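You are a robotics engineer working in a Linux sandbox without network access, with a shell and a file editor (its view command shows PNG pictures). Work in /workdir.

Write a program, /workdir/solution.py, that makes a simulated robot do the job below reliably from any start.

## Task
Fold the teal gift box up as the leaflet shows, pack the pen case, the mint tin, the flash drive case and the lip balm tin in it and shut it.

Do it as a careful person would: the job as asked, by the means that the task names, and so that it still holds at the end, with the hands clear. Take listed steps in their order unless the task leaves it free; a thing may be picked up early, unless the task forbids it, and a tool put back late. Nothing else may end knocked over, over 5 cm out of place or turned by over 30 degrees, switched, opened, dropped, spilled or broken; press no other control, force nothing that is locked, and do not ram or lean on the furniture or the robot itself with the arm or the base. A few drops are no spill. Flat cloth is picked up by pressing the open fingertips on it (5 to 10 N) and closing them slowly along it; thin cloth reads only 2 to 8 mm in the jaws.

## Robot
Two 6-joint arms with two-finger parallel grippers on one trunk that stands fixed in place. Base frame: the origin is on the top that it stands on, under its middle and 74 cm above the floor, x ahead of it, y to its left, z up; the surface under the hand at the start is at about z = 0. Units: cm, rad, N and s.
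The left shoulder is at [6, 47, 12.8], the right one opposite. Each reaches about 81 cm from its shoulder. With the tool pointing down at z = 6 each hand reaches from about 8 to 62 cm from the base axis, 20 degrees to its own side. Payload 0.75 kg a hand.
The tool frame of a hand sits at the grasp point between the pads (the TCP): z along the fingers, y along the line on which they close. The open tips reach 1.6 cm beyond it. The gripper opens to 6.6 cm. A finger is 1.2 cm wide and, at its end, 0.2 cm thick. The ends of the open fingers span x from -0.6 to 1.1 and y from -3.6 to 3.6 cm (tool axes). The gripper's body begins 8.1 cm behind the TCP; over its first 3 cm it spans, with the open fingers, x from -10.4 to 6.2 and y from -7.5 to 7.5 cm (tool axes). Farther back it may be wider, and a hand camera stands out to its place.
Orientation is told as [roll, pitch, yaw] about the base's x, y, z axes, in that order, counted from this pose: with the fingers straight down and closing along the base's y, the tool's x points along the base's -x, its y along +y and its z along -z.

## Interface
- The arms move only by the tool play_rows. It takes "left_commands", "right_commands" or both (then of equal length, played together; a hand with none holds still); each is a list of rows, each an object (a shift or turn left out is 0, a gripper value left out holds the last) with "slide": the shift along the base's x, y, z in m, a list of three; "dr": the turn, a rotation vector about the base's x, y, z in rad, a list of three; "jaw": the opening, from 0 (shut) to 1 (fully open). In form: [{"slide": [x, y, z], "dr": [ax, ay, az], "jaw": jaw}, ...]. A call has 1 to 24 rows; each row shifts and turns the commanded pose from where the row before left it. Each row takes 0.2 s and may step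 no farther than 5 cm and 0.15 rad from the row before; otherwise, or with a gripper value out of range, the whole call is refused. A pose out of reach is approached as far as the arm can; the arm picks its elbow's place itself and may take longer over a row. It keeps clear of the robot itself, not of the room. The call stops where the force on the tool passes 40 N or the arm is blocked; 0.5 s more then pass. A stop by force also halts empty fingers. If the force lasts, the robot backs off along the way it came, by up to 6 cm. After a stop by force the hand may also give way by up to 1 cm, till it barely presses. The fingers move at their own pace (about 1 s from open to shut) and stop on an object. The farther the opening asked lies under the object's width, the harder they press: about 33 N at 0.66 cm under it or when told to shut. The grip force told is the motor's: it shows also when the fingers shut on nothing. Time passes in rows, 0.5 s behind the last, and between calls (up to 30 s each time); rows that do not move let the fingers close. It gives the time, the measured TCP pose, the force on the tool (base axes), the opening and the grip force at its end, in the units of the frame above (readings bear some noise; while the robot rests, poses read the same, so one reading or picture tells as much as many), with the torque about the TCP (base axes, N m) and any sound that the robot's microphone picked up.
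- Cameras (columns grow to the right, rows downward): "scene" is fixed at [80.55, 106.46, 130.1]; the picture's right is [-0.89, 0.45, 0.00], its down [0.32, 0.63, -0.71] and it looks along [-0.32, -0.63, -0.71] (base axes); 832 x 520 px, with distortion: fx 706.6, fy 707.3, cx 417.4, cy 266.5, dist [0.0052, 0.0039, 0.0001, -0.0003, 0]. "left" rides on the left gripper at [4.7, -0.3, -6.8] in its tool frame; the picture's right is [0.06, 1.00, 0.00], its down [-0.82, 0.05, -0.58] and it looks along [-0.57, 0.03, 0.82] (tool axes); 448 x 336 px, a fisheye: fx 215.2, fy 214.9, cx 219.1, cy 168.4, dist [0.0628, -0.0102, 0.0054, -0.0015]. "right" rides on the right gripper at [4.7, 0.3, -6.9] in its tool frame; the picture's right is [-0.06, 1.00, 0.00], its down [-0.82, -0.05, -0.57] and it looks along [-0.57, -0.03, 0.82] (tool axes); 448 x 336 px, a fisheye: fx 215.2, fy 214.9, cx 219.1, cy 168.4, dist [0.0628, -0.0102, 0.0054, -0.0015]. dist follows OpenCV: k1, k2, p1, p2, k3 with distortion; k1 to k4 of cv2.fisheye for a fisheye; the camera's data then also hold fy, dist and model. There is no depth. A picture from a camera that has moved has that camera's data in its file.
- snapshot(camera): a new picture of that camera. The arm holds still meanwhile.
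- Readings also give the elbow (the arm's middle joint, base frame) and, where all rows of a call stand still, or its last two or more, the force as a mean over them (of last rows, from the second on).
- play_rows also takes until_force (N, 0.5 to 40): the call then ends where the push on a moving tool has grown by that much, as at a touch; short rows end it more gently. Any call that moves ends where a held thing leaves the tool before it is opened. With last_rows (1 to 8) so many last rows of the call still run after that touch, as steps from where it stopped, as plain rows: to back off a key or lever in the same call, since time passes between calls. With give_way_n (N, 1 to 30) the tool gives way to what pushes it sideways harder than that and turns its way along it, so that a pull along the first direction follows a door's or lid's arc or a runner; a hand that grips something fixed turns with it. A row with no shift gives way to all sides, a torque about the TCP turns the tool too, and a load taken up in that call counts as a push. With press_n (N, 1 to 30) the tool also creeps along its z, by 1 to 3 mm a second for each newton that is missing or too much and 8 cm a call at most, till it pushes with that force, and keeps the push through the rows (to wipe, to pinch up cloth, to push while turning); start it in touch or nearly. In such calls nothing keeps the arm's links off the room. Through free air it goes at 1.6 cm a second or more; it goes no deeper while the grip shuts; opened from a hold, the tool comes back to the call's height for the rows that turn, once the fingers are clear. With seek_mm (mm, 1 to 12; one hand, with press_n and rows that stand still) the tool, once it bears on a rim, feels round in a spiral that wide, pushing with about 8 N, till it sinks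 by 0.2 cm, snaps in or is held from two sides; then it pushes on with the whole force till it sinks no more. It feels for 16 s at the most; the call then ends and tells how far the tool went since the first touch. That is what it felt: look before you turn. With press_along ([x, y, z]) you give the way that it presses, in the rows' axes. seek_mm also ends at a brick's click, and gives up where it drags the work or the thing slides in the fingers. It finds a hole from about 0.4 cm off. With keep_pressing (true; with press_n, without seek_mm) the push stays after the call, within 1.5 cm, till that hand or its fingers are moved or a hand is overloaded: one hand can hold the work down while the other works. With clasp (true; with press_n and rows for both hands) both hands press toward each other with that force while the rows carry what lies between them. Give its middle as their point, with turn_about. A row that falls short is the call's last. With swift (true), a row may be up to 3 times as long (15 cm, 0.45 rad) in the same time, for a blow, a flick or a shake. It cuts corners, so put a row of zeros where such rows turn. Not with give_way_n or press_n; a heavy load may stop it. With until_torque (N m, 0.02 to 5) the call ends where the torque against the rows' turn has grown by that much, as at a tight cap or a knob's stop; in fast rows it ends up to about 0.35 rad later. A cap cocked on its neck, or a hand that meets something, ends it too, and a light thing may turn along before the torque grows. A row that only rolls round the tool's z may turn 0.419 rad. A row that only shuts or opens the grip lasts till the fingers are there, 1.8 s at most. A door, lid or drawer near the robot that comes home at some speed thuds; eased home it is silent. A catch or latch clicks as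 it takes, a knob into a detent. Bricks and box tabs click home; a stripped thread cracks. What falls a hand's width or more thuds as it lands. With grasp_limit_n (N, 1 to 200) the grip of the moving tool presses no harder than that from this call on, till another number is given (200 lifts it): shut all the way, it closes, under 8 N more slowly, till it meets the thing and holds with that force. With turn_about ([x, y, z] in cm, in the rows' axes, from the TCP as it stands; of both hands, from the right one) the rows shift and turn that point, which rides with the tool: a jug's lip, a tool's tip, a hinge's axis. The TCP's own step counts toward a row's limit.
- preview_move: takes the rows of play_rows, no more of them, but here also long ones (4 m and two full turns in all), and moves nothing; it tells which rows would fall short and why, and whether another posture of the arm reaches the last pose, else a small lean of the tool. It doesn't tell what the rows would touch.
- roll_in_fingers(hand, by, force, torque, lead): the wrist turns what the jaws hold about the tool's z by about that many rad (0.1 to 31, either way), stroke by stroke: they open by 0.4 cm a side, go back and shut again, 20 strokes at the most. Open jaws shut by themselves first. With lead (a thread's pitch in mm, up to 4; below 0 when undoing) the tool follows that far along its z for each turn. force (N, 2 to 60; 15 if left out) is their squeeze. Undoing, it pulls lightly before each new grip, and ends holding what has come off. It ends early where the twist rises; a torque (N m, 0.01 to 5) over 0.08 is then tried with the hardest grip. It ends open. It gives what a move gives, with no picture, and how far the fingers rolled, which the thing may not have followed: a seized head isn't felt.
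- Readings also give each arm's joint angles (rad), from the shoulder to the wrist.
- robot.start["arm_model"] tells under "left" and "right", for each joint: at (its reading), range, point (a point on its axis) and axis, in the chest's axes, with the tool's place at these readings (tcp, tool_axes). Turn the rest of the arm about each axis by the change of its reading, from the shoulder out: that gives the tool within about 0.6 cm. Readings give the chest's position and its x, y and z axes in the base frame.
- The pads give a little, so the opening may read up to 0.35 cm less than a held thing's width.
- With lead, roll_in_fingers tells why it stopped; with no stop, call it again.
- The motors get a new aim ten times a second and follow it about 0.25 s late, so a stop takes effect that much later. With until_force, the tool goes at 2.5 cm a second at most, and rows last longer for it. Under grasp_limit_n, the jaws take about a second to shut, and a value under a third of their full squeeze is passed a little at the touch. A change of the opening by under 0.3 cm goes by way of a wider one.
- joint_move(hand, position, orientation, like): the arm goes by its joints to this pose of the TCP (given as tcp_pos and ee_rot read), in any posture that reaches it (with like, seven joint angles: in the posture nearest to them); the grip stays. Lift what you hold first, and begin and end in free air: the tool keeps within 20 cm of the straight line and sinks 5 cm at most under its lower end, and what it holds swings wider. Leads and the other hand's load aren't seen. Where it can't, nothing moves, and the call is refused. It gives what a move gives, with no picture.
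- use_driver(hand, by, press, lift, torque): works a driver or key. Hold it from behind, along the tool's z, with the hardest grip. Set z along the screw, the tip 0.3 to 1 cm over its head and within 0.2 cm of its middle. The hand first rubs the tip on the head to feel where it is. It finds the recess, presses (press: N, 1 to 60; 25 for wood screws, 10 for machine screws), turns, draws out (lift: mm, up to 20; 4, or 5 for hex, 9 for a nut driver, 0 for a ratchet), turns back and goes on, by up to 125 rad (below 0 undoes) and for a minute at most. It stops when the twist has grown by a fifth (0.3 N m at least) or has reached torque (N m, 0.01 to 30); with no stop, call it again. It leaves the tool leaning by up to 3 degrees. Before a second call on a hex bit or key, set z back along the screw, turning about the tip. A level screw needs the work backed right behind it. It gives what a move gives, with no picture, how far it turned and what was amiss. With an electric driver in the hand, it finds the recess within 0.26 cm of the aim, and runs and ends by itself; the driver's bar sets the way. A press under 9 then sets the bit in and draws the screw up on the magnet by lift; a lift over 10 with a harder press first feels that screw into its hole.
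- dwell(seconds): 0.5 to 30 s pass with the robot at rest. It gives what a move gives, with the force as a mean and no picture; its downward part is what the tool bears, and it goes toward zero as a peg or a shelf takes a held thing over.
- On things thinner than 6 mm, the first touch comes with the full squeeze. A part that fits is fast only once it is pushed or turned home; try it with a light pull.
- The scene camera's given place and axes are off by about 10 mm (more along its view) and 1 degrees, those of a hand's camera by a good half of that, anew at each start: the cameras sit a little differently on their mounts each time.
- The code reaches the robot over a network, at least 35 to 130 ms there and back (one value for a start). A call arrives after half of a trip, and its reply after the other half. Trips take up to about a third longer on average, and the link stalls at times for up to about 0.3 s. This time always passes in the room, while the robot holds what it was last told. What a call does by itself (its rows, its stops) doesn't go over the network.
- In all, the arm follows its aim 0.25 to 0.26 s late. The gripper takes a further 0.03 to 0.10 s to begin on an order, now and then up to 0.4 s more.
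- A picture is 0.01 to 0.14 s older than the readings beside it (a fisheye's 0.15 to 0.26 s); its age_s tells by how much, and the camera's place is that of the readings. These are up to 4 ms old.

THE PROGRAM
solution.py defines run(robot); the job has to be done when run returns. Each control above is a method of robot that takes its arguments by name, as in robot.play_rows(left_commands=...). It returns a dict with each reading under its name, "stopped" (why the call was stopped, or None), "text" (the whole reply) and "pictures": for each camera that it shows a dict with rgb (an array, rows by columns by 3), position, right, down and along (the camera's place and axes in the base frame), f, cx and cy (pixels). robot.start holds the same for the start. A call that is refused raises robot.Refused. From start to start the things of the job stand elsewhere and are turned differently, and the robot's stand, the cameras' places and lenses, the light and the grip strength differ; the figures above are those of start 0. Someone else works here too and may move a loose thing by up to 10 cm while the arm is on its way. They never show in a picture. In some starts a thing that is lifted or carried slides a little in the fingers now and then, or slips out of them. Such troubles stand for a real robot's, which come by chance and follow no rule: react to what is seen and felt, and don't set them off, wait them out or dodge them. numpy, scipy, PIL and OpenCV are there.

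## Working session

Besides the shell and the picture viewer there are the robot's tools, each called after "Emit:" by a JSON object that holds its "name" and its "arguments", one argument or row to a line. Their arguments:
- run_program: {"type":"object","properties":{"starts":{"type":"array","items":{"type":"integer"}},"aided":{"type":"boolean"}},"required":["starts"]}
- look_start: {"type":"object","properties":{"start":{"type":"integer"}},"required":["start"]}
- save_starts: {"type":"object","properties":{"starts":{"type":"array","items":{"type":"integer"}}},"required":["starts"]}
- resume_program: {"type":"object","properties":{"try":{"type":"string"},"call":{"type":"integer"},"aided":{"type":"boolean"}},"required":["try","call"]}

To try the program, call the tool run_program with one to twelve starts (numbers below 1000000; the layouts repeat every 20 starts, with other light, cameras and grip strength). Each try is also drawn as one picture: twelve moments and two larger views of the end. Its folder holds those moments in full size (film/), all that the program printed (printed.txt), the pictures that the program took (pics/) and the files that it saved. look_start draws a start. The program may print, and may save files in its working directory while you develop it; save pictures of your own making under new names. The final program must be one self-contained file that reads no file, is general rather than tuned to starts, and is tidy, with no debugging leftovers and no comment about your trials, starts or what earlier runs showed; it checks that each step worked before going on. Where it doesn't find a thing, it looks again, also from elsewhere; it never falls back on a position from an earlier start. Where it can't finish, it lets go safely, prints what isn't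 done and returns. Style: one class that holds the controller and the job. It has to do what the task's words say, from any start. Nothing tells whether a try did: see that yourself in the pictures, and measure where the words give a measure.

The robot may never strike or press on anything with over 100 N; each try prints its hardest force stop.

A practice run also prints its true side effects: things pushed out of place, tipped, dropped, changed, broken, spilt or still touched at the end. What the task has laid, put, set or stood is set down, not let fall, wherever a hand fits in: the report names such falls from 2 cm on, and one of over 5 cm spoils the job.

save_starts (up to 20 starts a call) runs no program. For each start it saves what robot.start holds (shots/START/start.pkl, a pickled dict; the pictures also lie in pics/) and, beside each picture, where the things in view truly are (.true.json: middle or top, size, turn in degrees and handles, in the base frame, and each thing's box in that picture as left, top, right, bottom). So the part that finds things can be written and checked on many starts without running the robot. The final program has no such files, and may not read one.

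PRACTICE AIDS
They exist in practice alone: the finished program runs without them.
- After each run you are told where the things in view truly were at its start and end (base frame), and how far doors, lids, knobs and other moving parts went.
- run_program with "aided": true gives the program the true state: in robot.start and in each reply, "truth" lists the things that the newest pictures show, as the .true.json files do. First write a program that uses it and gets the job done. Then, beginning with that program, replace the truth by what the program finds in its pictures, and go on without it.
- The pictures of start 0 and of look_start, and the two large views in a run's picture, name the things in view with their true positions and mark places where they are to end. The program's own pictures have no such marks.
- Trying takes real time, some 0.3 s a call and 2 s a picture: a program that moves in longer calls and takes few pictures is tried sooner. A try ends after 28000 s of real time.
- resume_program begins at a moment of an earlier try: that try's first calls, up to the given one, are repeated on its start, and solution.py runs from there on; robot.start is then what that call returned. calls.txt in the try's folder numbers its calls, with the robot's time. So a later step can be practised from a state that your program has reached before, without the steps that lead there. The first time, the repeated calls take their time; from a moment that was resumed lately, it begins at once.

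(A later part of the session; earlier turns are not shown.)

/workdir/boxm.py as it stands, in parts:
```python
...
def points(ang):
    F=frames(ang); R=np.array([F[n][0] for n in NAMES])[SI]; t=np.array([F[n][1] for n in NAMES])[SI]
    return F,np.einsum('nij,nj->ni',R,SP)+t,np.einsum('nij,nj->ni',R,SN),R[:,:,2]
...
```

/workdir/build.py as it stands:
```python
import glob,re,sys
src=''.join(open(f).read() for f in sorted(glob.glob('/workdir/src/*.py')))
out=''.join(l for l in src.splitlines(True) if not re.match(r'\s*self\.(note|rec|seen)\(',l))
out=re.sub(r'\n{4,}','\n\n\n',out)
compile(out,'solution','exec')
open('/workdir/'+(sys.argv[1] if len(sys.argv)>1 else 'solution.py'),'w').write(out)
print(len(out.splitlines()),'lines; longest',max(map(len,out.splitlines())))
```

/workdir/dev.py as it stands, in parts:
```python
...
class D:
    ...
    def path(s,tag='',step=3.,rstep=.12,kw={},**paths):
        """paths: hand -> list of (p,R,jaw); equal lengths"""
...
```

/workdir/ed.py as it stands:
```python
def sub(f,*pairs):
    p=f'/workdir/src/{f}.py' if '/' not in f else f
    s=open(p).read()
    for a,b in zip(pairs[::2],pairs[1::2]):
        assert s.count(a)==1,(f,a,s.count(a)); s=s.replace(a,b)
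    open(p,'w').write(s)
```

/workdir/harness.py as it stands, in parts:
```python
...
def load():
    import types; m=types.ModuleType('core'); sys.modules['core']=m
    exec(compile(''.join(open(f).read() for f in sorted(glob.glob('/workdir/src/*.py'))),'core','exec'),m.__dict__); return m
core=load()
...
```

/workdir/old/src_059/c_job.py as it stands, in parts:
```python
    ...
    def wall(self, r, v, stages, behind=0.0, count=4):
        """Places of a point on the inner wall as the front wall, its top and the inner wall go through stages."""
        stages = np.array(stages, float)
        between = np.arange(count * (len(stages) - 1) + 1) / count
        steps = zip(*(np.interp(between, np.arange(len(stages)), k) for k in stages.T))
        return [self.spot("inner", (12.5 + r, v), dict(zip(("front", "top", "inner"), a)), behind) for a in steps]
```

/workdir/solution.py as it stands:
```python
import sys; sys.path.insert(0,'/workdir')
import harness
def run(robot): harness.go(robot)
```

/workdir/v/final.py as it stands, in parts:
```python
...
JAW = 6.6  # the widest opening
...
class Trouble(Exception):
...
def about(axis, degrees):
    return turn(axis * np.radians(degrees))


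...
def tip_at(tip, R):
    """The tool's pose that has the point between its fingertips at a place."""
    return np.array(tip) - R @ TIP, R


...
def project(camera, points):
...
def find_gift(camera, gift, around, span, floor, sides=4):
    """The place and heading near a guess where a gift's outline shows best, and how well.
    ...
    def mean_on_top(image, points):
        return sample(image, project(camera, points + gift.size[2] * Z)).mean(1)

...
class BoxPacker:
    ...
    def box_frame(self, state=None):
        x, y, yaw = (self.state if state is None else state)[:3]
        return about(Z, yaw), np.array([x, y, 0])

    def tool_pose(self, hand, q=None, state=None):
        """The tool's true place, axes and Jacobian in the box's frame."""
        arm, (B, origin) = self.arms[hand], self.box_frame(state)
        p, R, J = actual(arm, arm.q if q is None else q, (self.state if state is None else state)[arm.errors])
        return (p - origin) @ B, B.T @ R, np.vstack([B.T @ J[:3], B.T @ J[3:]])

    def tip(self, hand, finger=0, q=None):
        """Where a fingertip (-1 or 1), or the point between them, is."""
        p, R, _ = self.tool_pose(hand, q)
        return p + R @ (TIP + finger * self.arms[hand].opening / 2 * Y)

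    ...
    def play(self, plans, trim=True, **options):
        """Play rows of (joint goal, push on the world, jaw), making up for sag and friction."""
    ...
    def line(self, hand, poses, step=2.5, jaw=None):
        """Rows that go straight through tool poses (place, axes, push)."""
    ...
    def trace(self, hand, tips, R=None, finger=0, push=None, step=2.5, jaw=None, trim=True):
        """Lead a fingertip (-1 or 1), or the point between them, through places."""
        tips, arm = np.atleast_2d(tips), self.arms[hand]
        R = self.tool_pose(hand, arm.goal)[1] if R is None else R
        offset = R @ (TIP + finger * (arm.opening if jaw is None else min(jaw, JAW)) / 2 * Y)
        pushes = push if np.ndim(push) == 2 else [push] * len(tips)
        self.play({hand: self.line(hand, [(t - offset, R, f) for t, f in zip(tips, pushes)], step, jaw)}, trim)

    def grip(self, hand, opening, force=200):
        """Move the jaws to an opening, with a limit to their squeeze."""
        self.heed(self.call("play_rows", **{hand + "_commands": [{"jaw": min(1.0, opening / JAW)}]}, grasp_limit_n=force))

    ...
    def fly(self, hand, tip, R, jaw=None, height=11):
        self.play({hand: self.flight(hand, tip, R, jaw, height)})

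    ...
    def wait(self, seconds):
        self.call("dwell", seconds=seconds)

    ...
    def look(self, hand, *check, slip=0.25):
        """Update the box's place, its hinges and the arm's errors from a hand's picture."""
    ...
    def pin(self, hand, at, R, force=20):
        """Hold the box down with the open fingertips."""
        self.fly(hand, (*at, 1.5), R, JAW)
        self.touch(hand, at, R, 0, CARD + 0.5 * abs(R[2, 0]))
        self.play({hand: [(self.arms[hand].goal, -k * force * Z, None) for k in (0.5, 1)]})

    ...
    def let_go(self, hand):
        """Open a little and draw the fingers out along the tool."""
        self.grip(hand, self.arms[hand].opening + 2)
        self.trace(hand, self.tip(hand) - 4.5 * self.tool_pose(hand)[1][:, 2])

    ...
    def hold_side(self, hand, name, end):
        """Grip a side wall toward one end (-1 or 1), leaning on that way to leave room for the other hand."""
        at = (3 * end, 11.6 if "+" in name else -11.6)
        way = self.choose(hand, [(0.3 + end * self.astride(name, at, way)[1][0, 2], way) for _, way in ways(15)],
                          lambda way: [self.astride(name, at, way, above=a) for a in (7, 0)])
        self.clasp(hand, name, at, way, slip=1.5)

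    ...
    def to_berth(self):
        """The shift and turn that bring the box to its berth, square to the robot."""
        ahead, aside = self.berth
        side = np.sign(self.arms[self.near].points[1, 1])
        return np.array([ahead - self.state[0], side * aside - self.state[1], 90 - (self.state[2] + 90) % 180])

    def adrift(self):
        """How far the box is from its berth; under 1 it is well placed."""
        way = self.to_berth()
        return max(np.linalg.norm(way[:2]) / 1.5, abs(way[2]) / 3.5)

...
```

```bash
cd /workdir; awk '$1>=345 && $1<=382' runs/076_start14/log.txt | cut -c1-170; echo; awk '$1>=383 && $1<=580' runs/076_start14/log.txt | grep -vE "slide|touch|pin|feel" | cut -c1-170; echo;  awk '$1>=804 && $1<=860' runs/076_start14/log.txt | cut -c1-170
```

```text
345 roll l e[-0.1  0.1 -0. ] F[  6 -19  20] 
346 choose -0.01 (180, np.float64(-30.0))
348 tuck_inner  box[29.3, -15.6, 0.1, 85.0, 0]
350 look r  279/289 d [ 0.16  0.03 -0.11]  
351 tuck_inner r e[ 0.4 -0.1 -0. ] F[10  3 -3] front=88
351 up [ 0.4 -0.1 -0. ] [10.  3. -3.] 6.59 
352 roll  fe+=92 front=90 fe-=92 box[29.0, -15.7, 0.1, 85.0, 0]
353 roll  top=3 inner=92
354 roll  top=5 inner=114
355 roll  fe+=91 top=7 inner=130 box[28.9, -15.7, 0.1, 84.0, 0]
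356   TXT ['stopped in row 2 (right hand): the held thing left the tool; the commanded pose is now the measured one']
356 go on 1 {'left': array([-1. ,  4.6,  4.7]), 'right': array([-1.8,  0. ,  1.8])}
357 play l e[-0.6  0.2 -0.1] F[-2 -1 12] r e[-0.6 -0.1 -0. ] F[1 1 2] top=18 inner=134 fe-=91
357 roll r e[-0.6 -0.1 -0. ] F[1 1 2] 
358 roll r e[-0.5  0.   0.1] F[-9 -6  7] top=39 inner=130
359 roll r e[-0.5  0.1  0.5] F[-9 -6 12] top=50 inner=125 fe-=90 box[28.9, -15.6, 0.2, 85.0, 0]
361 roll  s+=89 top=57 inner=122
361 pinched [-0.  0. -0.] [-0.  3.  5.] 0.8 
362 roll l e[ 0.1 -0.5  1.4] F[ 0  1 -5] top=58
363 choose 0.6 (90, 40, 0, np.float64(0.0))
364 press_tabs l e[ 0.1 -0.3  1. ] F[ 1 -2  3] inner=121
366 look l  241/268 d [ 0.62 -0.19  0.03] front=89~3(91) ['be+']
368 press_tabs  top=48 inner=124 box[29.1, -15.7, 0.2, 86.0, 0]
369 press_tabs l e[-0.2 -0.  -0. ] F[ 1 -3 12] top=54 inner=122
370 wait s+=88 top=60 inner=120 box[28.9, -15.6, 0.2, 85.0, 0]
370 press 10 [-0.3  0.  -0.1] [ 1. -2. 13.] 0.01 
371   TXT ['stopped in row 1 (right hand): the held thing left the tool; the commanded pose is now the measured one']
371 go on 0 {'left': array([-2.3,  5.3,  2.7]), 'right': array([-1.3, -0.6, -1.1])}
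372 play l e[-0.4  0.2 -0.1] F[-1 -9 12]  
372 press_tabs l e[-0.4  0.2 -0.1] F[-1 -9 12] 
373 wait top=61 inner=118
373 press 20 [-0.4  0.2 -0.1] [  3. -10.  13.] 0.01 
374 press_tabs l e[-0.4  0.2 -0.1] F[  4 -15  19] top=62 inner=118 box[28.8, -15.4, 0.2, 85.0, 0]
375 wait top=66 inner=114
375 press 28 [-0.4  0.2 -0.1] [  5. -14.  20.] 0.01 
376 press_tabs l e[-0.5  0.3 -0.2] F[  8 -20  24] 
377 wait fe+=90 top=68 inner=112
377 press 33 [-0.5  0.3 -0.2] [  6. -15.  24.] 0.01 
378 press_tabs l e[-0.5  0.3 -0.2] F[  5 -17  25] 
379 wait top=70 inner=110
379 press 38 [-0.5  0.3 -0.2] [  7. -15.  26.] 0.01 
380   TXT ['stopped in row 1 (left hand): the force on the tool passed its limit at 40 N (the readings are from after the stop); the commanded pose is now the measured on
380 TROUBLE a move ended early (stopped in row 1 (left hand): the force on the tool passed its limit at 40 N (the readings are from after the stop); the commanded pose is

383 attempt l e[ 0.2 -0.5  1.6] F[ 6 -9 -1] r e[0.  0.3 0.6] F[ 5  2 -3] fe+=88 front=52 top=40 inner=78 box[28.7, -15.3, 0.2, 86.0, 0]
384 attempt l e[ 0.3 -0.2  0.4] F[ 6 -7  0]  
394 attempt  l e[0.1 0.4 0.4] F[-5  7 -2] 
396 look r  258/328 d [ 0.9  -2.11  0.01] front=42~6(52) top=74~10(40) inner=122~10(78) ['fe+', 'fe-']
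398 look l  239/297 d [-0.02  0.09 -0.01] front=40~6(52) top=82~9(40) inner=122~10(78) ['s-', 'fe+', 'fe-']
403 look r  132/136 d [-0.19 -0.32 -0.17] front=43~6(52) top=89~9(40) inner=122~10(78) 
415 look r  117/126 d [ 0.41 -0.21 -0.2 ] top=90~9(40) inner=122~10(78) 
427 look r  113/121 d [ 0.4   0.09 -0.14] top=90~9(40) inner=122~10(78) 
440 look r  113/121 d [ 0.37  0.37 -0.13] top=90~9(39) inner=122~10(78) 
449 look l  267/312 d [ 0.29  0.16 -0.06] front=34~5(52) top=96~7(39) inner=122~10(78) ['fe+', 's+']
456 roll l e[-0.  0. -0.] F[  5 -16  19] 
457 choose 0.18 (180, np.float64(-30.0))
461 look r  93/131 d [0.21 0.02 0.02] front=51~3(52) top=88~7(39) inner=109~10(78) ['inner']
462 tuck_inner r e[ 0.5  0.  -0. ] F[ 9  2 -3] fe+=89 front=87
462 up [ 0.5  0.  -0. ] [ 9.  3. -3.] 6.6 
463 roll  fe+=92 front=91 fe-=92
464 roll r e[ 0.1 -0.3 -0.4] F[10  4  2] 
465 roll r e[-0.1 -0.3 -0.4] F[10  1  2] inner=80 box[29.0, -16.3, 0.1, 85.0, 0]
466 roll r e[-0.2 -0.3 -0.4] F[8 2 0] front=88 top=47 inner=94
467 roll  fe+=90 front=90 top=51 inner=107 fe-=90 box[28.8, -16.4, 0.1, 84.0, 0]
468   TXT ['stopped in row 2 (right hand): the held thing left the tool; the commanded pose is now the measured one']
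468 go on 1 {'left': array([-0.8,  4.6,  3.5]), 'right': array([ 1.1,  2.5, -0.1])}
469 play l e[-0.6  0.1 -0. ] F[ 0 -8 14] r e[-0.5 -0.1 -0. ] F[ 3 -3  4] front=90 top=54 inner=115
469 roll r e[-0.5 -0.1 -0. ] F[ 3 -3  4] 
470 roll r e[-0.5 -0.1  0.1] F[-7 -3  4] front=90 top=58 inner=119 box[28.6, -16.4, 0.2, 84.0, 0]
472 roll  inner=121
473 roll l e[-0.1 -0.6  1.7] F[ 0  1 -3] top=59
474 choose 0.6 (90, 40, 0, np.float64(0.0))
475 press_tabs l e[ 0.1 -0.1  0.9] F[ 1 -2  3] 
477 look l  256/281 d [0.66 0.01 0.02] front=89~2(90) 
479 press_tabs  top=58 box[28.6, -16.6, 0.2, 85.0, 0]
480   TXT ['stopped in row 1 (right hand): the held thing left the tool; the commanded pose is now the measured one']
480 go on 0 {'left': array([-3.2,  4.6,  0.2]), 'right': array([-0.2,  0. , -0.1])}
481 play   top=60 inner=120
482 wait box[28.4, -16.5, 0.2, 85.0, 0]
482 press 10 [-0.1  0.  -0. ] [ 5. -5.  5.] 0.0 
483 press_tabs l e[-0.1  0.  -0.1] F[  8 -15  13] top=63 inner=117
484 wait top=64 inner=115
484 press 20 [-0.2  0.1 -0.1] [  8. -12.  14.] 0.0 
485 press_tabs l e[-0.2  0.1 -0.1] F[  9 -16  19] top=66 inner=114
486 wait top=67 inner=113
486 press 28 [-0.2  0.1 -0.1] [  9. -14.  20.] 0.0 
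487 press_tabs l e[-0.3  0.2 -0.1] F[ 12 -23  24] 
488 wait top=68 inner=112 box[28.3, -16.3, 0.2, 85.0, 0]
488 press 33 [-0.3  0.2 -0.1] [ 13. -19.  24.] 0.0 
489 press_tabs l e[0.  0.  1.3] F[-1  0 -4] 
491 roll  front=52 top=39 inner=78 fe-=90
491 TROUBLE the tabs did not click home
493 attempt l e[ 0.2 -0.3  1.2] F[ 6 -8  1]  
494 attempt l e[ 0.2 -0.3  0.4] F[ 7 -7  2] r e[0.3 0.3 0.6] F[6 3 0] 
506 look r  280/312 d [-0.04 -1.89  0.13] front=52~3(52) top=53~9(39) inner=64~8(78) ['fe-']
508 look l  282/324 d [ 0.03  0.04 -0.01] front=52~3(52) top=52~9(39) inner=65~7(78) ['fe+']
513 look r  191/200 d [-0.03  0.04  0.02] front=54~3(52) top=50~8(39) inner=65~7(78) 
523 look r  178/194 d [0.56 0.02 0.  ] top=50~8(39) inner=64~7(78) 
534 look r  178/195 d [ 0.28 -0.04 -0.01] front=54~2(52) top=49~7(39) inner=65~6(78) 
543 look l  328/342 d [-0.02 -0.1  -0.05] top=48~7(39) inner=65~6(78) 
550 roll l e[-0.1  0.2 -0.1] F[ 2 -7 20] front=51 box[29.7, -15.8, 0.2, 86.0, 0]
551 choose 0.21 (180, np.float64(-30.0))
555 look r  85/93 d [-0.1  -0.15 -0.02] front=54~2(51) top=48~7(39) inner=66~6(78) ['w-']
556 tuck_inner  fe+=89 front=86 box[29.7, -15.6, 0.1, 86.0, 0]
556 up [ 0.3 -0.1  0.1] [11.  3. -2.] 6.59 
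557 roll  fe+=92 front=90 fe-=93 box[29.5, -15.7, 0.1, 86.0, 0]
558 roll r e[-0.  -0.3 -0.4] F[10  3  0] fe+=92 front=87
559 roll r e[-0.2 -0.4 -0.4] F[8 3 1] front=89 top=40 inner=81
560 roll  fe+=90 top=46 inner=96
561 roll r e[-0.4 -0.3 -0.2] F[ 8  4 -1] top=52 inner=108 fe-=91 box[29.4, -15.7, 0.1, 85.0, 0]
562   TXT ['stopped in row 2 (right hand): the held thing left the tool; the commanded pose is now the measured one']
562 go on 1 {'left': array([-1.9,  4.3,  4. ]), 'right': array([-0.9,  0.1, -0.1])}
563 play l e[-0.4  0.2 -0.1] F[  3 -14  15] r e[-0.4 -0.2 -0.3] F[ 4 -1  4] front=90 top=55 inner=117 fe-=90
563 roll r e[-0.4 -0.2 -0.3] F[ 4 -1  4] 
564 roll r e[-0.5 -0.1  0. ] F[-6 -5  3] top=57 inner=120
566 roll  top=59
567 roll l e[ 0.4 -0.5  1.4] F[ 0  1 -4] 
568 choose 0.6 (90, 40, 0, np.float64(0.0))
569 press_tabs l e[ 0.1 -0.2  1. ] F[0 1 2] 
571 look l  250/278 d [0.58 0.06 0.04] front=89~2(90) ['be+']
573 press_tabs l e[-0.1 -0.2  0.4] F[ 1 -2  2] box[29.2, -16.0, 0.2, 87.0, 0]
574 press_tabs  top=64 inner=116
575 wait top=67 inner=113
575 press 10 [-0.3 -0.  -0.1] [ 4. -4. 13.] 0.02 
576 press_tabs l e[-0.3 -0.1 -0.1] F[  6 -11  22] top=68
577 wait top=77 inner=104
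577 press 20 [-0.4 -0.  -0.2] [ 5. -9. 20.] 0.02 
578   TXT ['heard: click, click']
578 press_tabs l e[-0.4 -0.  -0.3] F[  9 -18  28] top=80 inner=101
579 wait top=82 inner=98 box[29.2, -15.8, 0.2, 87.0, 0]
579 press 28 [-0.4  0.  -0.3] [ 2. -8. 24.] 0.02 
580 press_tabs  box[29.1, -15.4, 0.2, 87.0, 0]

804 look r  128/134 d [-0.77  0.93  0.04] back=36~2(35) 
804 ===== pen 1383.4
805 pack  lid=-1
809 see pen  0.22 [ 9.1 42.1 11.5] err [13.5 12.  15. ] off 
812 see pen  0.22 [10.7 49.3  9.5] err [15.1 19.1 13. ] off 
815 see pen  0.2 [-15.8  34.8 -10.6] err [-11.4   4.6  -7.1] off 
818 see pen  0.23 [-31.5   8.  -74.5] err [-27.1 -22.1 -71. ] off 
821 see pen  0.22 [-17.9  15.3 -11.3] err [-13.5 -14.8  -7.8] off 
824 see pen  0.22 [-9.4 27.3 68.7] err [-5.  -2.8 72.2] off 
827 see pen  0.21 [-11.9  47.1 -12. ] err [-7.5 17.  -8.5] off 
827 TROUBLE the pen case is nowhere to be seen
841 look r  253/273 d [ 0.01 -2.52  0.03]  
843 look l  276/296 d [-0.37  0.48  0.05]  
848 see pen  0.23 [ 8.8 42.5 11.4] err [13.5 12.  14.9] off 
851 see pen  0.22 [10.5 49.7  9.5] err [15.2 19.2 13. ] off 
854 see pen  0.75 [-4.5 30.6 -4.6] err [ 0.1  0.1 -1.1] off 
855 choose 1.0 (np.float64(85.4), 24, -90)
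858 see pen  0.84 [-4.4 30.4 -4.6] err [ 0.2 -0.1 -1.1] off 
```

```bash
cd /workdir; python3 - <<'E'
import cv2,numpy as np
d='runs/076_start14/'
ims=[cv2.imread(d+f'p{n:03d}l.png') for n in (809,812,815,848,851,854)]
cv2.imwrite('v/m.png',np.vstack([np.hstack(ims[:3]),np.hstack(ims[3:])]))
E
for d in runs/069* runs/076* runs/065* runs/064*; do echo "## $d"; grep -E "^[0-9]+ press |click|choose .*\(90, [234]0, (0|180)," $d/log.txt | cut -c1-100 | head -12; done 2>/dev/null | head -120
```

```text
## runs/069_start11
465 choose 0.34 (90, 40, 0, np.float64(0.0))
472 press 10 [-0.2 -0.  -0. ] [ 2. -3. 13.] 0.01 
474 press 20 [-0.3  0.1 -0.1] [-2. -1. 16.] 0.01 
477   TXT ['heard: click, click']
477 press 28 [-0.6  0.3 -0.3] [  8. -13.  20.] 0.01 
## runs/069_start14
347 choose 0.6 (90, 40, 0, np.float64(0.0))
354 press 10 [-0.3 -0.1 -0. ] [ 2. -4. 12.] 0.0 
356 press 20 [-0.4 -0.  -0.2] [  7. -12.  21.] 0.0 
358 press 28 [-0.4 -0.  -0.2] [  5. -10.  25.] 0.0 
360   TXT ['heard: click, click']
360 press 33 [-0.6  0.1 -0.4] [  8. -12.  28.] 0.0 
## runs/069_start16
## runs/069_start20
376 choose 0.42 (90, 40, 0, np.float64(0.0))
383 press 10 [-0.1  0.  -0. ] [ 4. -7. 13.] 0.03 
386 press 20 [-0.3  0.2 -0.2] [  6. -11.  15.] 0.03 
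388   TXT ['heard: click, click']
388 press 28 [-0.4  0.3 -0.3] [ 6. -9. 19.] 0.03 
## runs/069_start4
412 choose 0.6 (90, 40, 0, np.float64(0.0))
419 press 10 [-0.1 -0.  -0. ] [-1.  0. 12.] 0.0 
422 press 20 [-0.3  0.2 -0. ] [ 2. -7. 14.] 0.0 
424 press 28 [-0.4  0.4 -0.1] [  6. -12.  20.] 0.0 
426 press 33 [-0.4  0.5 -0.1] [ 3. -9. 22.] 0.0 
428 press 38 [-0.5  0.6 -0.1] [ 3. -9. 26.] 0.0 
430   TXT ['heard: click, click']
430 press 42 [-0.6  0.7 -0.3] [  7. -13.  28.] 0.0 
## runs/069_start8
359 choose 0.6 (90, 40, 0, np.float64(0.0))
366 press 10 [-0.   0.1 -0.1] [ 1. -3. 13.] 0.0 
368 press 20 [-0.1  0.2 -0.2] [ 4. -9. 19.] 0.0 
369   TXT ['heard: click, click', 'stopped in row 1 (right hand): the held thing left the tool; the 
372 press 28 [-0.3  0.4 -0.3] [ 5. -9. 20.] 0.0 
## runs/076_start11
394 choose 0.3 (90, 40, 0, np.float64(12.0))
401 press 10 [-0.1  0.1 -0. ] [ 1. -2. 11.] 0.0 
404 press 20 [-0.3  0.2 -0.1] [ 7. -9. 13.] 0.0 
405   TXT ['heard: click, click']
406 press 28 [-0.5  0.4 -0.2] [ 5. -6. 17.] 0.0 
## runs/076_start14
363 choose 0.6 (90, 40, 0, np.float64(0.0))
370 press 10 [-0.3  0.  -0.1] [ 1. -2. 13.] 0.01 
373 press 20 [-0.4  0.2 -0.1] [  3. -10.  13.] 0.01 
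375 press 28 [-0.4  0.2 -0.1] [  5. -14.  20.] 0.01 
377 press 33 [-0.5  0.3 -0.2] [  6. -15.  24.] 0.01 
379 press 38 [-0.5  0.3 -0.2] [  7. -15.  26.] 0.01 
474 choose 0.6 (90, 40, 0, np.float64(0.0))
482 press 10 [-0.1  0.  -0. ] [ 5. -5.  5.] 0.0 
484 press 20 [-0.2  0.1 -0.1] [  8. -12.  14.] 0.0 
486 press 28 [-0.2  0.1 -0.1] [  9. -14.  20.] 0.0 
488 press 33 [-0.3  0.2 -0.1] [ 13. -19.  24.] 0.0 
491 TROUBLE the tabs did not click home
## runs/076_start16
352 choose 0.6 (90, 40, 0, np.float64(0.0))
359 press 10 [-0.2 -0.  -0. ] [ 1. -3. 12.] 0.0 
361 press 20 [-0.3 -0.  -0.1] [ 2. -4. 18.] 0.0 
363 press 28 [-0.3  0.  -0.2] [  6. -10.  28.] 0.0 
365 press 33 [-0.4  0.1 -0.2] [  9. -15.  32.] 0.0 
366   TXT ['heard: click, click']
## runs/076_start8
326 choose 0.6 (90, 40, 0, np.float64(0.0))
333 press 10 [-0.1 -0.  -0.1] [ 4. -6. 13.] 0.01 
336 press 20 [-0.3  0.1 -0.1] [  7. -11.  13.] 0.01 
338   TXT ['heard: click, click']
338 press 28 [-0.4  0.3 -0.3] [  5. -11.  20.] 0.01 
## runs/065_start13
334 choose 0.6 (90, 40, 0, np.float64(0.0))
342 press 10 [-0.2  0.2 -0. ] [ 1. -2.  6.] 0.0 
344 press 20 [-0.2  0.3 -0.1] [ 6. -9. 14.] 0.0 
346 press 28 [-0.4  0.3 -0.3] [  6. -10.  18.] 0.0 
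347   TXT ['heard: click, click']
348 press 33 [-0.5  0.5 -0.3] [  4. -10.  21.] 0.0 
## runs/065_start2
367 choose 0.61 (90, 30, 0, np.float64(0.0))
374 press 10 [-0.1 -0.  -0.1] [ 3. -6. 12.] 0.0 
376 press 20 [-0.2  0.1 -0.2] [-1. -1. 15.] 0.0 
377   TXT ['heard: click, click']
378 press 28 [-0.3  0.2 -0.4] [  4. -12.  26.] 0.0 
## runs/064_start10
317 choose 0.33 (90, 40, 0, np.float64(0.0))
324 press 10 [-0.2 -0.1 -0.1] [ 8. -8. 14.] 0.0 
326 press 20 [-0.2 -0.1 -0.2] [ 11. -14.  21.] 0.0 
327   TXT ['heard: click, click']
328 press 28 [-0.4  0.  -0.4] [  7. -12.  24.] 0.0 
## runs/064_start2
```

View /workdir/v/m.png

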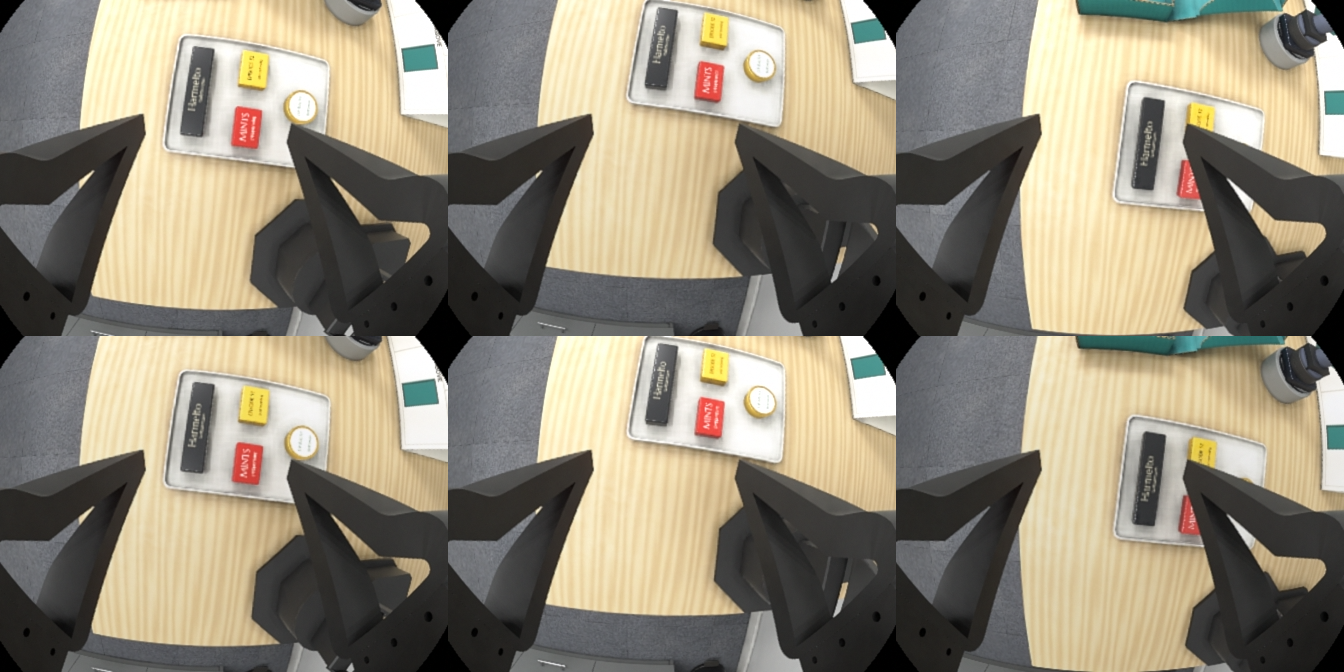

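```bash
cd /workdir; cat > v/gt.py <<'E'
import sys; sys.path.insert(0,'/workdir')
import pickle,glob,time,numpy as np,harness
from harness import core
bad=0;n=0;t0=time.time()
for d in sorted(glob.glob('/workdir/runs/0*')):
    if int(d[14:17])<int(sys.argv[1]): continue
    try: P=pickle.load(open(d+'/pics.pkl','rb'))
    except Exception: continue
    for p in P:
        if len(p)!=8 or p[3] is None or p[5]<float(sys.argv[2]): continue
        k,name,cam,T,around,span,floor,sides=p
        t=time.time(); pose,sc=core.find_gift(cam,core.GIFTS[name],around,span,floor,sides); n+=1
        e=np.linalg.norm((pose-T)[:2]); th=0.22 if core.GIFTS[name].round else .33
        px=core.project(cam,np.array([*T[:2],2]))
        if sc<th+.08 or e>1.2: print(d[14:],k,name,round(float(sc),2),'err %.1f'%e,'px',px.round(),'%.1fs'%(time.time()-t),'FALSE' if sc>th and e>1.5 else '')
print(n,time.time()-t0)
E
python3 - <<'E'
from ed import sub
sub('a_head','''        if not gift.round:
            standing_out = mean_on_top(shade, places + outward) - mean_on_top(shade, places + 7.5 * outward) / 2
            places = places[np.argsort(-standing_out)[:1200]]
''','''        if not gift.round:
            inside, beyond = (mean_on_top(shade, places + radius * outward) for radius in (1, 7.5))
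            places = places[np.argsort(beyond - np.minimum(inside, 0.7))[:3500]]
''')
E
python3 v/gt.py 60 20
```

```text
060_start0 453 pen case 0.38 err 0.2 px [219. 185.] 0.6s 
064_start10 602 mint tin 0.0 err 29.5 px [182. -74.] 0.6s 
064_start10 605 mint tin 0.01 err 36.4 px [195. -92.] 0.6s 
064_start10 608 mint tin 0.01 err 16.5 px [222. -55.] 0.5s 
064_start10 611 mint tin 0.0 err 27.6 px [146. -49.] 0.5s 
064_start10 638 mint tin 0.0 err 29.9 px [181. -74.] 0.6s 
064_start10 641 mint tin 0.0 err 30.4 px [196. -93.] 0.6s 
064_start10 644 mint tin 0.0 err 16.4 px [222. -55.] 0.6s 
064_start10 647 mint tin 0.0 err 27.6 px [146. -50.] 0.6s 
064_start10 674 mint tin 0.0 err 29.9 px [182. -75.] 0.6s 
064_start10 677 mint tin 0.0 err 30.6 px [195. -92.] 0.6s 
064_start10 680 mint tin 0.0 err 16.5 px [223. -54.] 0.5s 
064_start10 683 mint tin 0.0 err 27.5 px [145. -50.] 0.5s 
065_start13 755 pen case 0.35 err 0.2 px [168.  41.] 0.6s 
065_start13 758 pen case 0.27 err 0.4 px [184. 144.] 0.6s 
065_start13 761 pen case 0.31 err 3.2 px [ 94. 124.] 0.5s 
065_start13 764 pen case 0.2 err 31.4 px [146. 270.] 0.5s 
065_start13 804 mint tin 0.16 err 1.1 px [159. 141.] 0.5s 
076_start14 818 pen case 0.24 err 1.1 px [154. 138.] 0.6s 
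076_start14 821 pen case 0.2 err 19.2 px [230. 271.] 0.6s 
61 34.98600792884827
```

```bash
cd /workdir; python3 - <<'E'
from ed import sub
sub('d_job',
'''        """The shift and turn that bring the box to its berth, square to the robot."""
        ahead, aside = self.berth
        side = np.sign(self.arms[self.near].points[1, 1])
        return np.array([ahead - self.state[0], side * aside - self.state[1], 90 - (self.state[2] + 90) % 180])
''','''        """The shift and turn that bring the box to its berth; it can be turned square only by a wall."""
        (ahead, aside), side = self.berth, np.sign(self.arms[self.near].points[1, 1])
        square = 90 - (self.state[2] + 90) % 180 if self.angles["side-"] > 65 else 0
        return np.array([ahead - self.state[0], side * aside - self.state[1], square])
''',
'''        self.fly(near, (-2, 0, 9), R, JAW)
        for count in range(6):
            self.look(near, slip=2)
            if self.adrift() < 1 + 0.15 * count:
                return
            self.pin(near, (-2, 0), R, force=10)
            way = self.to_berth()
            there = np.array([*way[:2], 0]) @ self.box_frame()[0] + about(Z, way[2]) @ self.tip(near)
            self.trace(near, there, about(Z, way[2]) @ R, push=-10 * Z, step=1.0)
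            self.state[:3] += way
            self.trace(near, self.tip(near) + 8 * Z, R)
''','''        for count in range(5):
            self.fly(near, (0, -2, 9), R, JAW, 9 if count else 11)
            self.look(near, slip=2)
            if self.adrift() < 1 + 0.2 * count:
                return
            if self.angles["side-"] > 65:
                self.hold_side(near, "side-", 0)
            else:
                self.pin(near, (0, 0), R, force=10)
            way, (p, axes, _) = self.to_berth(), self.tool_pose(near, self.arms[near].goal)
            shift, turned = np.array([*way[:2], 0]) @ self.box_frame()[0], about(Z, way[2])
            self.play({near: self.line(near, [(turned @ p + shift, turned @ axes, self.arms[near].push)], 1.0)})
            self.state[:3] += way
            self.let_go(near)
''',
'''        for force in (10, 20, 28, 33, 38, 42):
            if self.clicks == clicks and np.linalg.norm(self.arms[far].force) < 32:
                self.trace(far, at + 5.3 * Z, R, push=-force * Z, trim=False)
                self.wait(3)
                self.rec(far, 'press', force)
''','''        guide, axes, _ = self.tool_pose(near)
        for k, force in enumerate((10, 20, 27, 32, 36, 39, 42, 45)):
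            if self.clicks == clicks:
                push = force * np.array([0, -0.3, -1]) if np.linalg.norm(self.arms[far].force) < 32 else self.arms[far].push
                self.play({far: self.line(far, [(*tip_at(at + 5.3 * Z, R), push)]),
                           near: self.line(near, [(guide - 0.08 * k * Z, axes, None)])}, trim=False)
                self.wait(3)
                self.rec(far, 'press', force, self.arms[near].force.round())
''',
'''        far, at, clicks = self.far, np.array([6.6, 6.0, 0]), self.clicks''','''        near, far, at, clicks = self.near, self.far, np.array([6.7, 6.0, 0]), self.clicks''',
'''        self.grip(self.near, 0.9, 8)''','''        self.grip(near, 0.9, 8)''')
sub('c_job','''        """Grip a side wall toward one end (-1 or 1), leaning on that way to leave room for the other hand."""''',
'''        """Grip a side wall in its middle (0) or toward an end (-1 or 1), leaning that way to leave room."""''')
E
python3 build.py v/final.py; ./H ""
```

```text
1596 lines; longest 133
def run(robot): harness.go(robot)
```

Emit:
{"name": "run_program", "arguments": {
  "starts": [36,28,31,23],
  "aided": true
}}

```text
start 36: the program ran to its end; ended at 1036 s after 572 calls; force stops 1, the hardest at 40 N; side effects: none; picture: runs/077_start36/film.png
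truly, at the start (base frame, cm): teal gift box middle [25.0, -17.0, 0.2], turned 90.0 degrees; pen case middle [22.0, 34.1, 1.4], turned -19.0 degrees; teal gift box inside top [24.8, -17.0, 0.3], turned 90.0 degrees; mint tin middle [15.5, 28.3, 1.3], turned -19.0 degrees; flash drive case middle [23.7, 25.6, 1.4], turned -19.0 degrees; lip balm tin middle [17.2, 19.7, 1.4], turned -19.0 degrees; teal gift box right side middle [25.0, -5.0, 0.2], turned to 0.0 degrees (shut 90.0, open 0.0); teal gift box right front ear middle [34.7, -5.0, 0.2], turned to -0.0 degrees (shut 90.0, open 0.0); teal gift box right back ear middle [15.5, -5.0, 0.2], turned to 0.0 degrees (shut 90.0, open 0.0); teal gift box front wall middle [34.5, -17.0, 0.2], turned to -0.0 degrees (shut 90.0, open 0.0); teal gift box wall top middle [37.2, -17.0, 0.2], turned to -0.0 degrees (shut 90.0, open 0.0); teal gift box inner wall middle [39.8, -17.0, 0.2], turned to 0.0 degrees (shut 90.0, open 0.0); teal gift box back wall middle [15.4, -17.0, 0.2], turned to -0.0 degrees (shut 90.0, open 0.0); gift tray middle [19.5, 26.5, 0.6], turned -19.0 degrees; teal gift box right lid wing middle [6.2, -6.0, 0.2], turned to 0.0 degrees (shut 90.0, open 0.0); teal gift box lid middle [6.4, -17.0, 0.2], turned to 0.0 degrees (shut 90.0, open 0.0)
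truly, at the end (base frame, cm): teal gift box middle [29.6, -15.4, 0.2], turned 89.0 degrees; pen case middle [22.0, 34.1, 1.4], turned -19.0 degrees; teal gift box inside top [29.4, -15.4, 0.3], turned 89.0 degrees; mint tin middle [15.5, 28.3, 1.3], turned -19.0 degrees; flash drive case middle [23.7, 25.6, 1.4], turned -19.0 degrees; lip balm tin middle [17.2, 19.7, 1.4], turned -19.0 degrees; teal gift box left side middle [29.5, -25.0, 2.5], turned to 91.5 degrees (shut 90.0, open 0.0); gift tray middle [19.5, 26.5, 0.6], turned -19.0 degrees; teal gift box left back ear middle [22.5, -22.3, 2.4], turned to 86.2 degrees (shut 90.0, open 0.0); teal gift box wall top middle [36.4, -15.5, 4.9], turned to 84.2 degrees (shut 90.0, open 0.0); teal gift box left lid wing middle [10.7, -24.2, 1.9], turned to 97.4 degrees (shut 90.0, open 0.0); teal gift box inner wall middle [36.1, -15.5, 2.6], turned to 94.9 degrees (shut 90.0, open 0.0); teal gift box front wall middle [36.8, -15.5, 2.5], turned to 89.4 degrees (shut 90.0, open 0.0); teal gift box back wall middle [20.1, -15.3, 0.2], turned to -0.0 degrees (shut 90.0, open 0.0); teal gift box lid middle [11.1, -15.2, 0.2], turned to 0.0 degrees (shut 90.0, open 0.0); teal gift box right back ear middle [22.8, -8.3, 2.5], turned to 89.7 degrees (shut 90.0, open 0.0)
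truly, parts that move: teal gift box right side turns from 90 (shut) to 0 (open) degrees: 0 at the start, 0 to 149.1 on the way, 89 at the end; teal gift box right front ear turns from 90 (shut) to 0 (open) degrees: -0 at the start, -30.4 to 156.8 on the way, 89.6 at the end; teal gift box right back ear turns from 90 (shut) to 0 (open) degrees: 0 at the start, -31 to 157.1 on the way, 89.7 at the end; teal gift box front wall turns from 90 (shut) to 0 (open) degrees: -0 at the start, -0.3 to 90.7 on the way, 89.4 at the end; teal gift box wall top turns from 90 (shut) to 0 (open) degrees: -0 at the start, -0.6 to 86.2 on the way, 84.2 at the end; teal gift box inner wall turns from 90 (shut) to 0 (open) degrees: 0 at the start, 0 to 137.3 on the way, 94.9 at the end; teal gift box back wall turns from 90 (shut) to 0 (open) degrees: -0 at the start, -0.6 to 0.4 on the way, -0 at the end; teal gift box right lid wing turns from 90 (shut) to 0 (open) degrees: 0 at the start, 0 to 2.4 on the way, 2.4 at the end
Trying to fold the lid's near wing: a move ended early (stopped in row 10 (right hand): the force on the tool passed its limit at 40 N (the readings are from after the stop); the commanded pose is now the measured one).
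Trying to fold the lid's far wing: the right hand's camera does not show the box as expected.
Trying to fold the lid's far wing: the right hand's camera does not show the box as expected.
Trying to fold the lid's far wing: the right hand's camera does not show the box as expected.
Trying to fold the lid's far wing: the right hand's camera does not show the box as expected.
Not done: fold the lid's far wing; fold the lid's flap; raise the back wall; bring the box near the gifts; pack the pen case; pack the mint tin; pack the flash drive case; pack the lip balm tin; shut the box.

start 28: the program ran to its end; ended at 1588 s after 910 calls; force stops 1, the hardest at 46 N; side effects: none; picture: runs/077_start28/film.png
truly, at the start (base frame, cm): teal gift box middle [20.0, -12.0, 0.2], turned 90.0 degrees; pen case middle [22.9, 31.9, 1.4], turned 10.0 degrees; teal gift box inside top [19.8, -12.0, 0.3], turned 90.0 degrees; mint tin middle [19.9, 23.8, 1.3], turned 10.0 degrees; flash drive case middle [28.4, 25.3, 1.4], turned 10.0 degrees; lip balm tin middle [25.5, 16.9, 1.4], turned 10.0 degrees; teal gift box right front ear middle [29.7, 0.0, 0.2], turned to -0.0 degrees (shut 90.0, open 0.0); teal gift box right side middle [20.0, 0.0, 0.2], turned to 0.0 degrees (shut 90.0, open 0.0); teal gift box front wall middle [29.5, -12.0, 0.2], turned to -0.0 degrees (shut 90.0, open 0.0); teal gift box wall top middle [32.2, -12.0, 0.2], turned to -0.0 degrees (shut 90.0, open 0.0); teal gift box inner wall middle [34.8, -12.0, 0.2], turned to 0.0 degrees (shut 90.0, open 0.0); teal gift box right back ear middle [10.5, 0.0, 0.2], turned to 0.0 degrees (shut 90.0, open 0.0); teal gift box back wall middle [10.4, -12.0, 0.2], turned to -0.0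 degrees (shut 90.0, open 0.0); teal gift box left front ear middle [29.7, -24.0, 0.2], turned to -0.0 degrees (shut 90.0, open 0.0); gift tray middle [24.3, 24.0, 0.6], turned 10.0 degrees; teal gift box left side middle [20.0, -24.0, 0.2], turned to 0.0 degrees (shut 90.0, open 0.0)
truly, at the end (base frame, cm): teal gift box inside top [29.6, -14.0, 0.3], turned 89.0 degrees; teal gift box left side middle [29.7, -23.6, 2.5], turned to 90.3 degrees (shut 90.0, open 0.0); teal gift box left lid wing middle [29.2, -23.0, 2.7], turned to 96.1 degrees (shut 90.0, open 0.0); gift tray middle [24.3, 24.0, 0.6], turned 10.0 degrees; teal gift box lid middle [29.1, -14.0, 4.5], turned to 95.3 degrees (shut 90.0, open 0.0); teal gift box wall top middle [36.6, -14.1, 4.9], turned to 78.0 degrees (shut 90.0, open 0.0); teal gift box inner wall middle [36.3, -14.1, 2.7], turned to 102.0 degrees (shut 90.0, open 0.0); teal gift box lid flap middle [35.8, -14.1, 2.3], turned to 83.1 degrees (shut 90.0, open 0.0); teal gift box front wall middle [37.0, -14.1, 2.5], turned to 89.6 degrees (shut 90.0, open 0.0); teal gift box back wall middle [22.5, -13.9, 2.5], turned to 87.5 degrees (shut 90.0, open 0.0); teal gift box right front ear middle [36.7, -7.3, 2.5], turned to 89.6 degrees (shut 90.0, open 0.0); teal gift box right lid wing middle [29.4, -5.1, 2.8], turned to 99.0 degrees (shut 90.0, open 0.0)
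truly, parts that move: teal gift box right front ear turns from 90 (shut) to 0 (open) degrees: -0 at the start, -32.4 to 155.6 on the way, 89.6 at the end; teal gift box right side turns from 90 (shut) to 0 (open) degrees: 0 at the start, 0 to 149.6 on the way, 89.7 at the end; teal gift box front wall turns from 90 (shut) to 0 (open) degrees: -0 at the start, -0.2 to 90.6 on the way, 89.6 at the end; teal gift box wall top turns from 90 (shut) to 0 (open) degrees: -0 at the start, -0 to 79.4 on the way, 78 at the end; teal gift box inner wall turns from 90 (shut) to 0 (open) degrees: 0 at the start, 0 to 137.2 on the way, 102 at the end; teal gift box right back ear turns from 90 (shut) to 0 (open) degrees: 0 at the start, -32.9 to 155.3 on the way, 89.5 at the end; teal gift box back wall turns from 90 (shut) to 0 (open) degrees: -0 at the start, -0.6 to 90.5 on the way, 87.5 at the end; teal gift box left front ear turns from 90 (shut) to 0 (open) degrees: -0 at the start, -42.3 to 155.4 on the way, 89.6 at the end
Trying to pack the pen case: a move ended early (stopped in row 4 (left hand): the force on the tool passed its limit at 46 N (the readings are from after the stop); the commanded pose is now the measured one).
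Trying to shut the box: the lid did not stay shut.
Trying to shut the box: the left hand's camera does not show the box as expected.
Trying to shut the box: the left hand's camera does not show the box as expected.
Trying to shut the box: the left hand's camera does not show the box as expected.
Not done: shut the box.

start 31: the program ran to its end; ended at 1594 s after 931 calls; force stops 1, the hardest at 40 N; side effects: none; picture: runs/077_start31/film.png
truly, at the start (base frame, cm): teal gift box middle [30.0, -17.0, 0.2], turned 90.0 degrees; pen case middle [24.5, 14.1, 1.4], turned 96.0 degrees; teal gift box inside top [29.8, -17.0, 0.3], turned 90.0 degrees; mint tin middle [32.4, 10.5, 1.3], turned 96.0 degrees; flash drive case middle [31.5, 19.1, 1.4], turned 96.0 degrees; lip balm tin middle [39.6, 15.6, 1.4], turned 96.0 degrees; teal gift box front wall middle [39.5, -17.0, 0.2], turned to -0.0 degrees (shut 90.0, open 0.0); teal gift box wall top middle [42.2, -17.0, 0.2], turned to -0.0 degrees (shut 90.0, open 0.0); teal gift box right side middle [30.0, -5.0, 0.2], turned to 0.0 degrees (shut 90.0, open 0.0); gift tray middle [32.5, 14.9, 0.6], turned 96.0 degrees; teal gift box back wall middle [20.4, -17.0, 0.2], turned to -0.0 degrees (shut 90.0, open 0.0); teal gift box right front ear middle [39.7, -5.0, 0.2], turned to -0.0 degrees (shut 90.0, open 0.0); teal gift box inner wall middle [44.8, -17.0, 0.2], turned to 0.0 degrees (shut 90.0, open 0.0); teal gift box left side middle [30.0, -29.0, 0.2], turned to 0.0 degrees (shut 90.0, open 0.0); teal gift box right back ear middle [20.5, -5.0, 0.2], turned to 0.0 degrees (shut 90.0, open 0.0); teal gift box left front ear middle [39.7, -29.0, 0.2], turned to -0.0 degrees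 (shut 90.0, open 0.0)
truly, at the end (base frame, cm): teal gift box inside top [30.1, -14.0, 0.3], turned 87.0 degrees; teal gift box left side middle [29.9, -23.6, 2.5], turned to 91.0 degrees (shut 90.0, open 0.0); teal gift box left lid wing middle [29.4, -23.0, 2.7], turned to 95.7 degrees (shut 90.0, open 0.0); teal gift box lid middle [29.6, -14.0, 4.5], turned to 95.3 degrees (shut 90.0, open 0.0); teal gift box wall top middle [37.2, -14.3, 4.9], turned to 80.5 degrees (shut 90.0, open 0.0); teal gift box inner wall middle [36.8, -14.3, 2.7], turned to 98.5 degrees (shut 90.0, open 0.0); teal gift box lid flap middle [36.3, -14.3, 2.3], turned to 84.4 degrees (shut 90.0, open 0.0); gift tray middle [32.5, 14.9, 0.6], turned 96.0 degrees; teal gift box front wall middle [37.5, -14.3, 2.5], turned to 89.5 degrees (shut 90.0, open 0.0); teal gift box back wall middle [23.1, -13.6, 2.5], turned to 87.5 degrees (shut 90.0, open 0.0); teal gift box right lid wing middle [30.3, -5.0, 2.7], turned to 96.5 degrees (shut 90.0, open 0.0); teal gift box right side middle [30.8, -4.3, 2.5], turned to 89.7 degrees (shut 90.0, open 0.0)
truly, parts that move: teal gift box front wall turns from 90 (shut) to 0 (open) degrees: -0 at the start, -0.2 to 90.7 on the way, 89.5 at the end; teal gift box wall top turns from 90 (shut) to 0 (open) degrees: -0 at the start, -0.4 to 83.3 on the way, 80.5 at the end; teal gift box right side turns from 90 (shut) to 0 (open) degrees: 0 at the start, 0 to 150.1 on the way, 89.7 at the end; teal gift box back wall turns from 90 (shut) to 0 (open) degrees: -0 at the start, -0.6 to 90.5 on the way, 87.5 at the end; teal gift box right front ear turns from 90 (shut) to 0 (open) degrees: -0 at the start, -34.2 to 156.4 on the way, 89.6 at the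 end; teal gift box inner wall turns from 90 (shut) to 0 (open) degrees: 0 at the start, 0 to 138.1 on the way, 98.5 at the end; teal gift box left side turns from 90 (shut) to 0 (open) degrees: 0 at the start, 0 to 152.6 on the way, 91 at the end; teal gift box right back ear turns from 90 (shut) to 0 (open) degrees: 0 at the start, -34.8 to 157.4 on the way, 89.4 at the end
Trying to fold the lid's near wing: a move ended early (stopped in row 3 (right hand): the force on the tool passed its limit at 40 N (the readings are from after the stop); the commanded pose is now the measured one).
Trying to fold the lid's flap: the right hand's camera does not show the box as expected.
The box is folded, packed and shut.

start 23: the program ran to its end; ended at 1640 s after 948 calls; force stops 0; side effects: none; picture: runs/077_start23/film.png
truly, at the start (base frame, cm): teal gift box middle [20.0, -17.0, 0.2], turned 90.0 degrees; pen case middle [22.4, 21.3, 1.4], turned -126.0 degrees; teal gift box inside top [19.8, -17.0, 0.3], turned 90.0 degrees; mint tin middle [18.9, 29.2, 1.3], turned -126.0 degrees; flash drive case middle [13.8, 22.3, 1.4], turned -126.0 degrees; lip balm tin middle [10.2, 30.3, 1.4], turned -126.0 degrees; teal gift box left front ear middle [29.7, -29.0, 0.2], turned to -0.0 degrees (shut 90.0, open 0.0); gift tray middle [16.0, 26.1, 0.6], turned -126.0 degrees; teal gift box left side middle [20.0, -29.0, 0.2], turned to 0.0 degrees (shut 90.0, open 0.0); teal gift box inner wall middle [34.8, -17.0, 0.2], turned to 0.0 degrees (shut 90.0, open 0.0); teal gift box wall top middle [32.2, -17.0, 0.2], turned to -0.0 degrees (shut 90.0, open 0.0); teal gift box front wall middle [29.5, -17.0, 0.2], turned to -0.0 degrees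 (shut 90.0, open 0.0); teal gift box left back ear middle [10.5, -29.0, 0.2], turned to 0.0 degrees (shut 90.0, open 0.0)
truly, at the end (base frame, cm): teal gift box inside top [30.0, -14.7, 0.3], turned 87.0 degrees; teal gift box left side middle [29.6, -24.3, 2.5], turned to 90.0 degrees (shut 90.0, open 0.0); teal gift box left lid wing middle [29.2, -23.5, 3.2], turned to 100.0 degrees (shut 90.0, open 0.0); gift tray middle [16.0, 26.0, 0.6], turned -126.0 degrees; teal gift box lid middle [29.4, -14.6, 5.0], turned to 91.8 degrees (shut 90.0, open 0.0); teal gift box wall top middle [37.0, -15.1, 4.9], turned to 76.9 degrees (shut 90.0, open 0.0); teal gift box lid flap middle [36.2, -15.0, 3.1], turned to 87.7 degrees (shut 90.0, open 0.0); teal gift box inner wall middle [36.6, -15.1, 2.7], turned to 102.0 degrees (shut 90.0, open 0.0); teal gift box front wall middle [37.3, -15.1, 2.5], turned to 89.6 degrees (shut 90.0, open 0.0); teal gift box back wall middle [22.9, -14.3, 2.5], turned to 87.3 degrees (shut 90.0, open 0.0); teal gift box right lid wing middle [30.3, -5.7, 3.2], turned to 96.2 degrees (shut 90.0, open 0.0); teal gift box right side middle [30.7, -5.0, 2.5], turned to 89.1 degrees (shut 90.0, open 0.0)
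truly, parts that move: teal gift box left front ear turns from 90 (shut) to 0 (open) degrees: -0 at the start, -45.3 to 154.4 on the way, 89.6 at the end; teal gift box left side turns from 90 (shut) to 0 (open) degrees: 0 at the start, 0 to 153 on the way, 90 at the end; teal gift box inner wall turns from 90 (shut) to 0 (open) degrees: 0 at the start, -0.1 to 135.2 on the way, 102 at the end; teal gift box wall top turns from 90 (shut) to 0 (open) degrees: -0 at the start, -0 to 79.6 on the way, 76.9 at the end; teal gift box front wall turns from 90 (shut) to 0 (open) degrees: -0 at the start, -0.2 to 90.6 on the way, 89.6 at the end; teal gift box left back ear turns from 90 (shut) to 0 (open) degrees: 0 at the start, -45.8 to 149.8 on the way, 89.4 at the end; teal gift box left lid wing turns from 90 (shut) to 0 (open) degrees: 0 at the start, 0 to 168.7 on the way, 100 at the end; teal gift box back wall turns from 90 (shut) to 0 (open) degrees: -0 at the start, -0.6 to 90.5 on the way, 87.3 at the end
Trying to roll the front wall in: the tabs did not click home.
Trying to fold the lid's flap: the right hand's camera does not show the box as expected.
The box is folded, packed and shut.
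```

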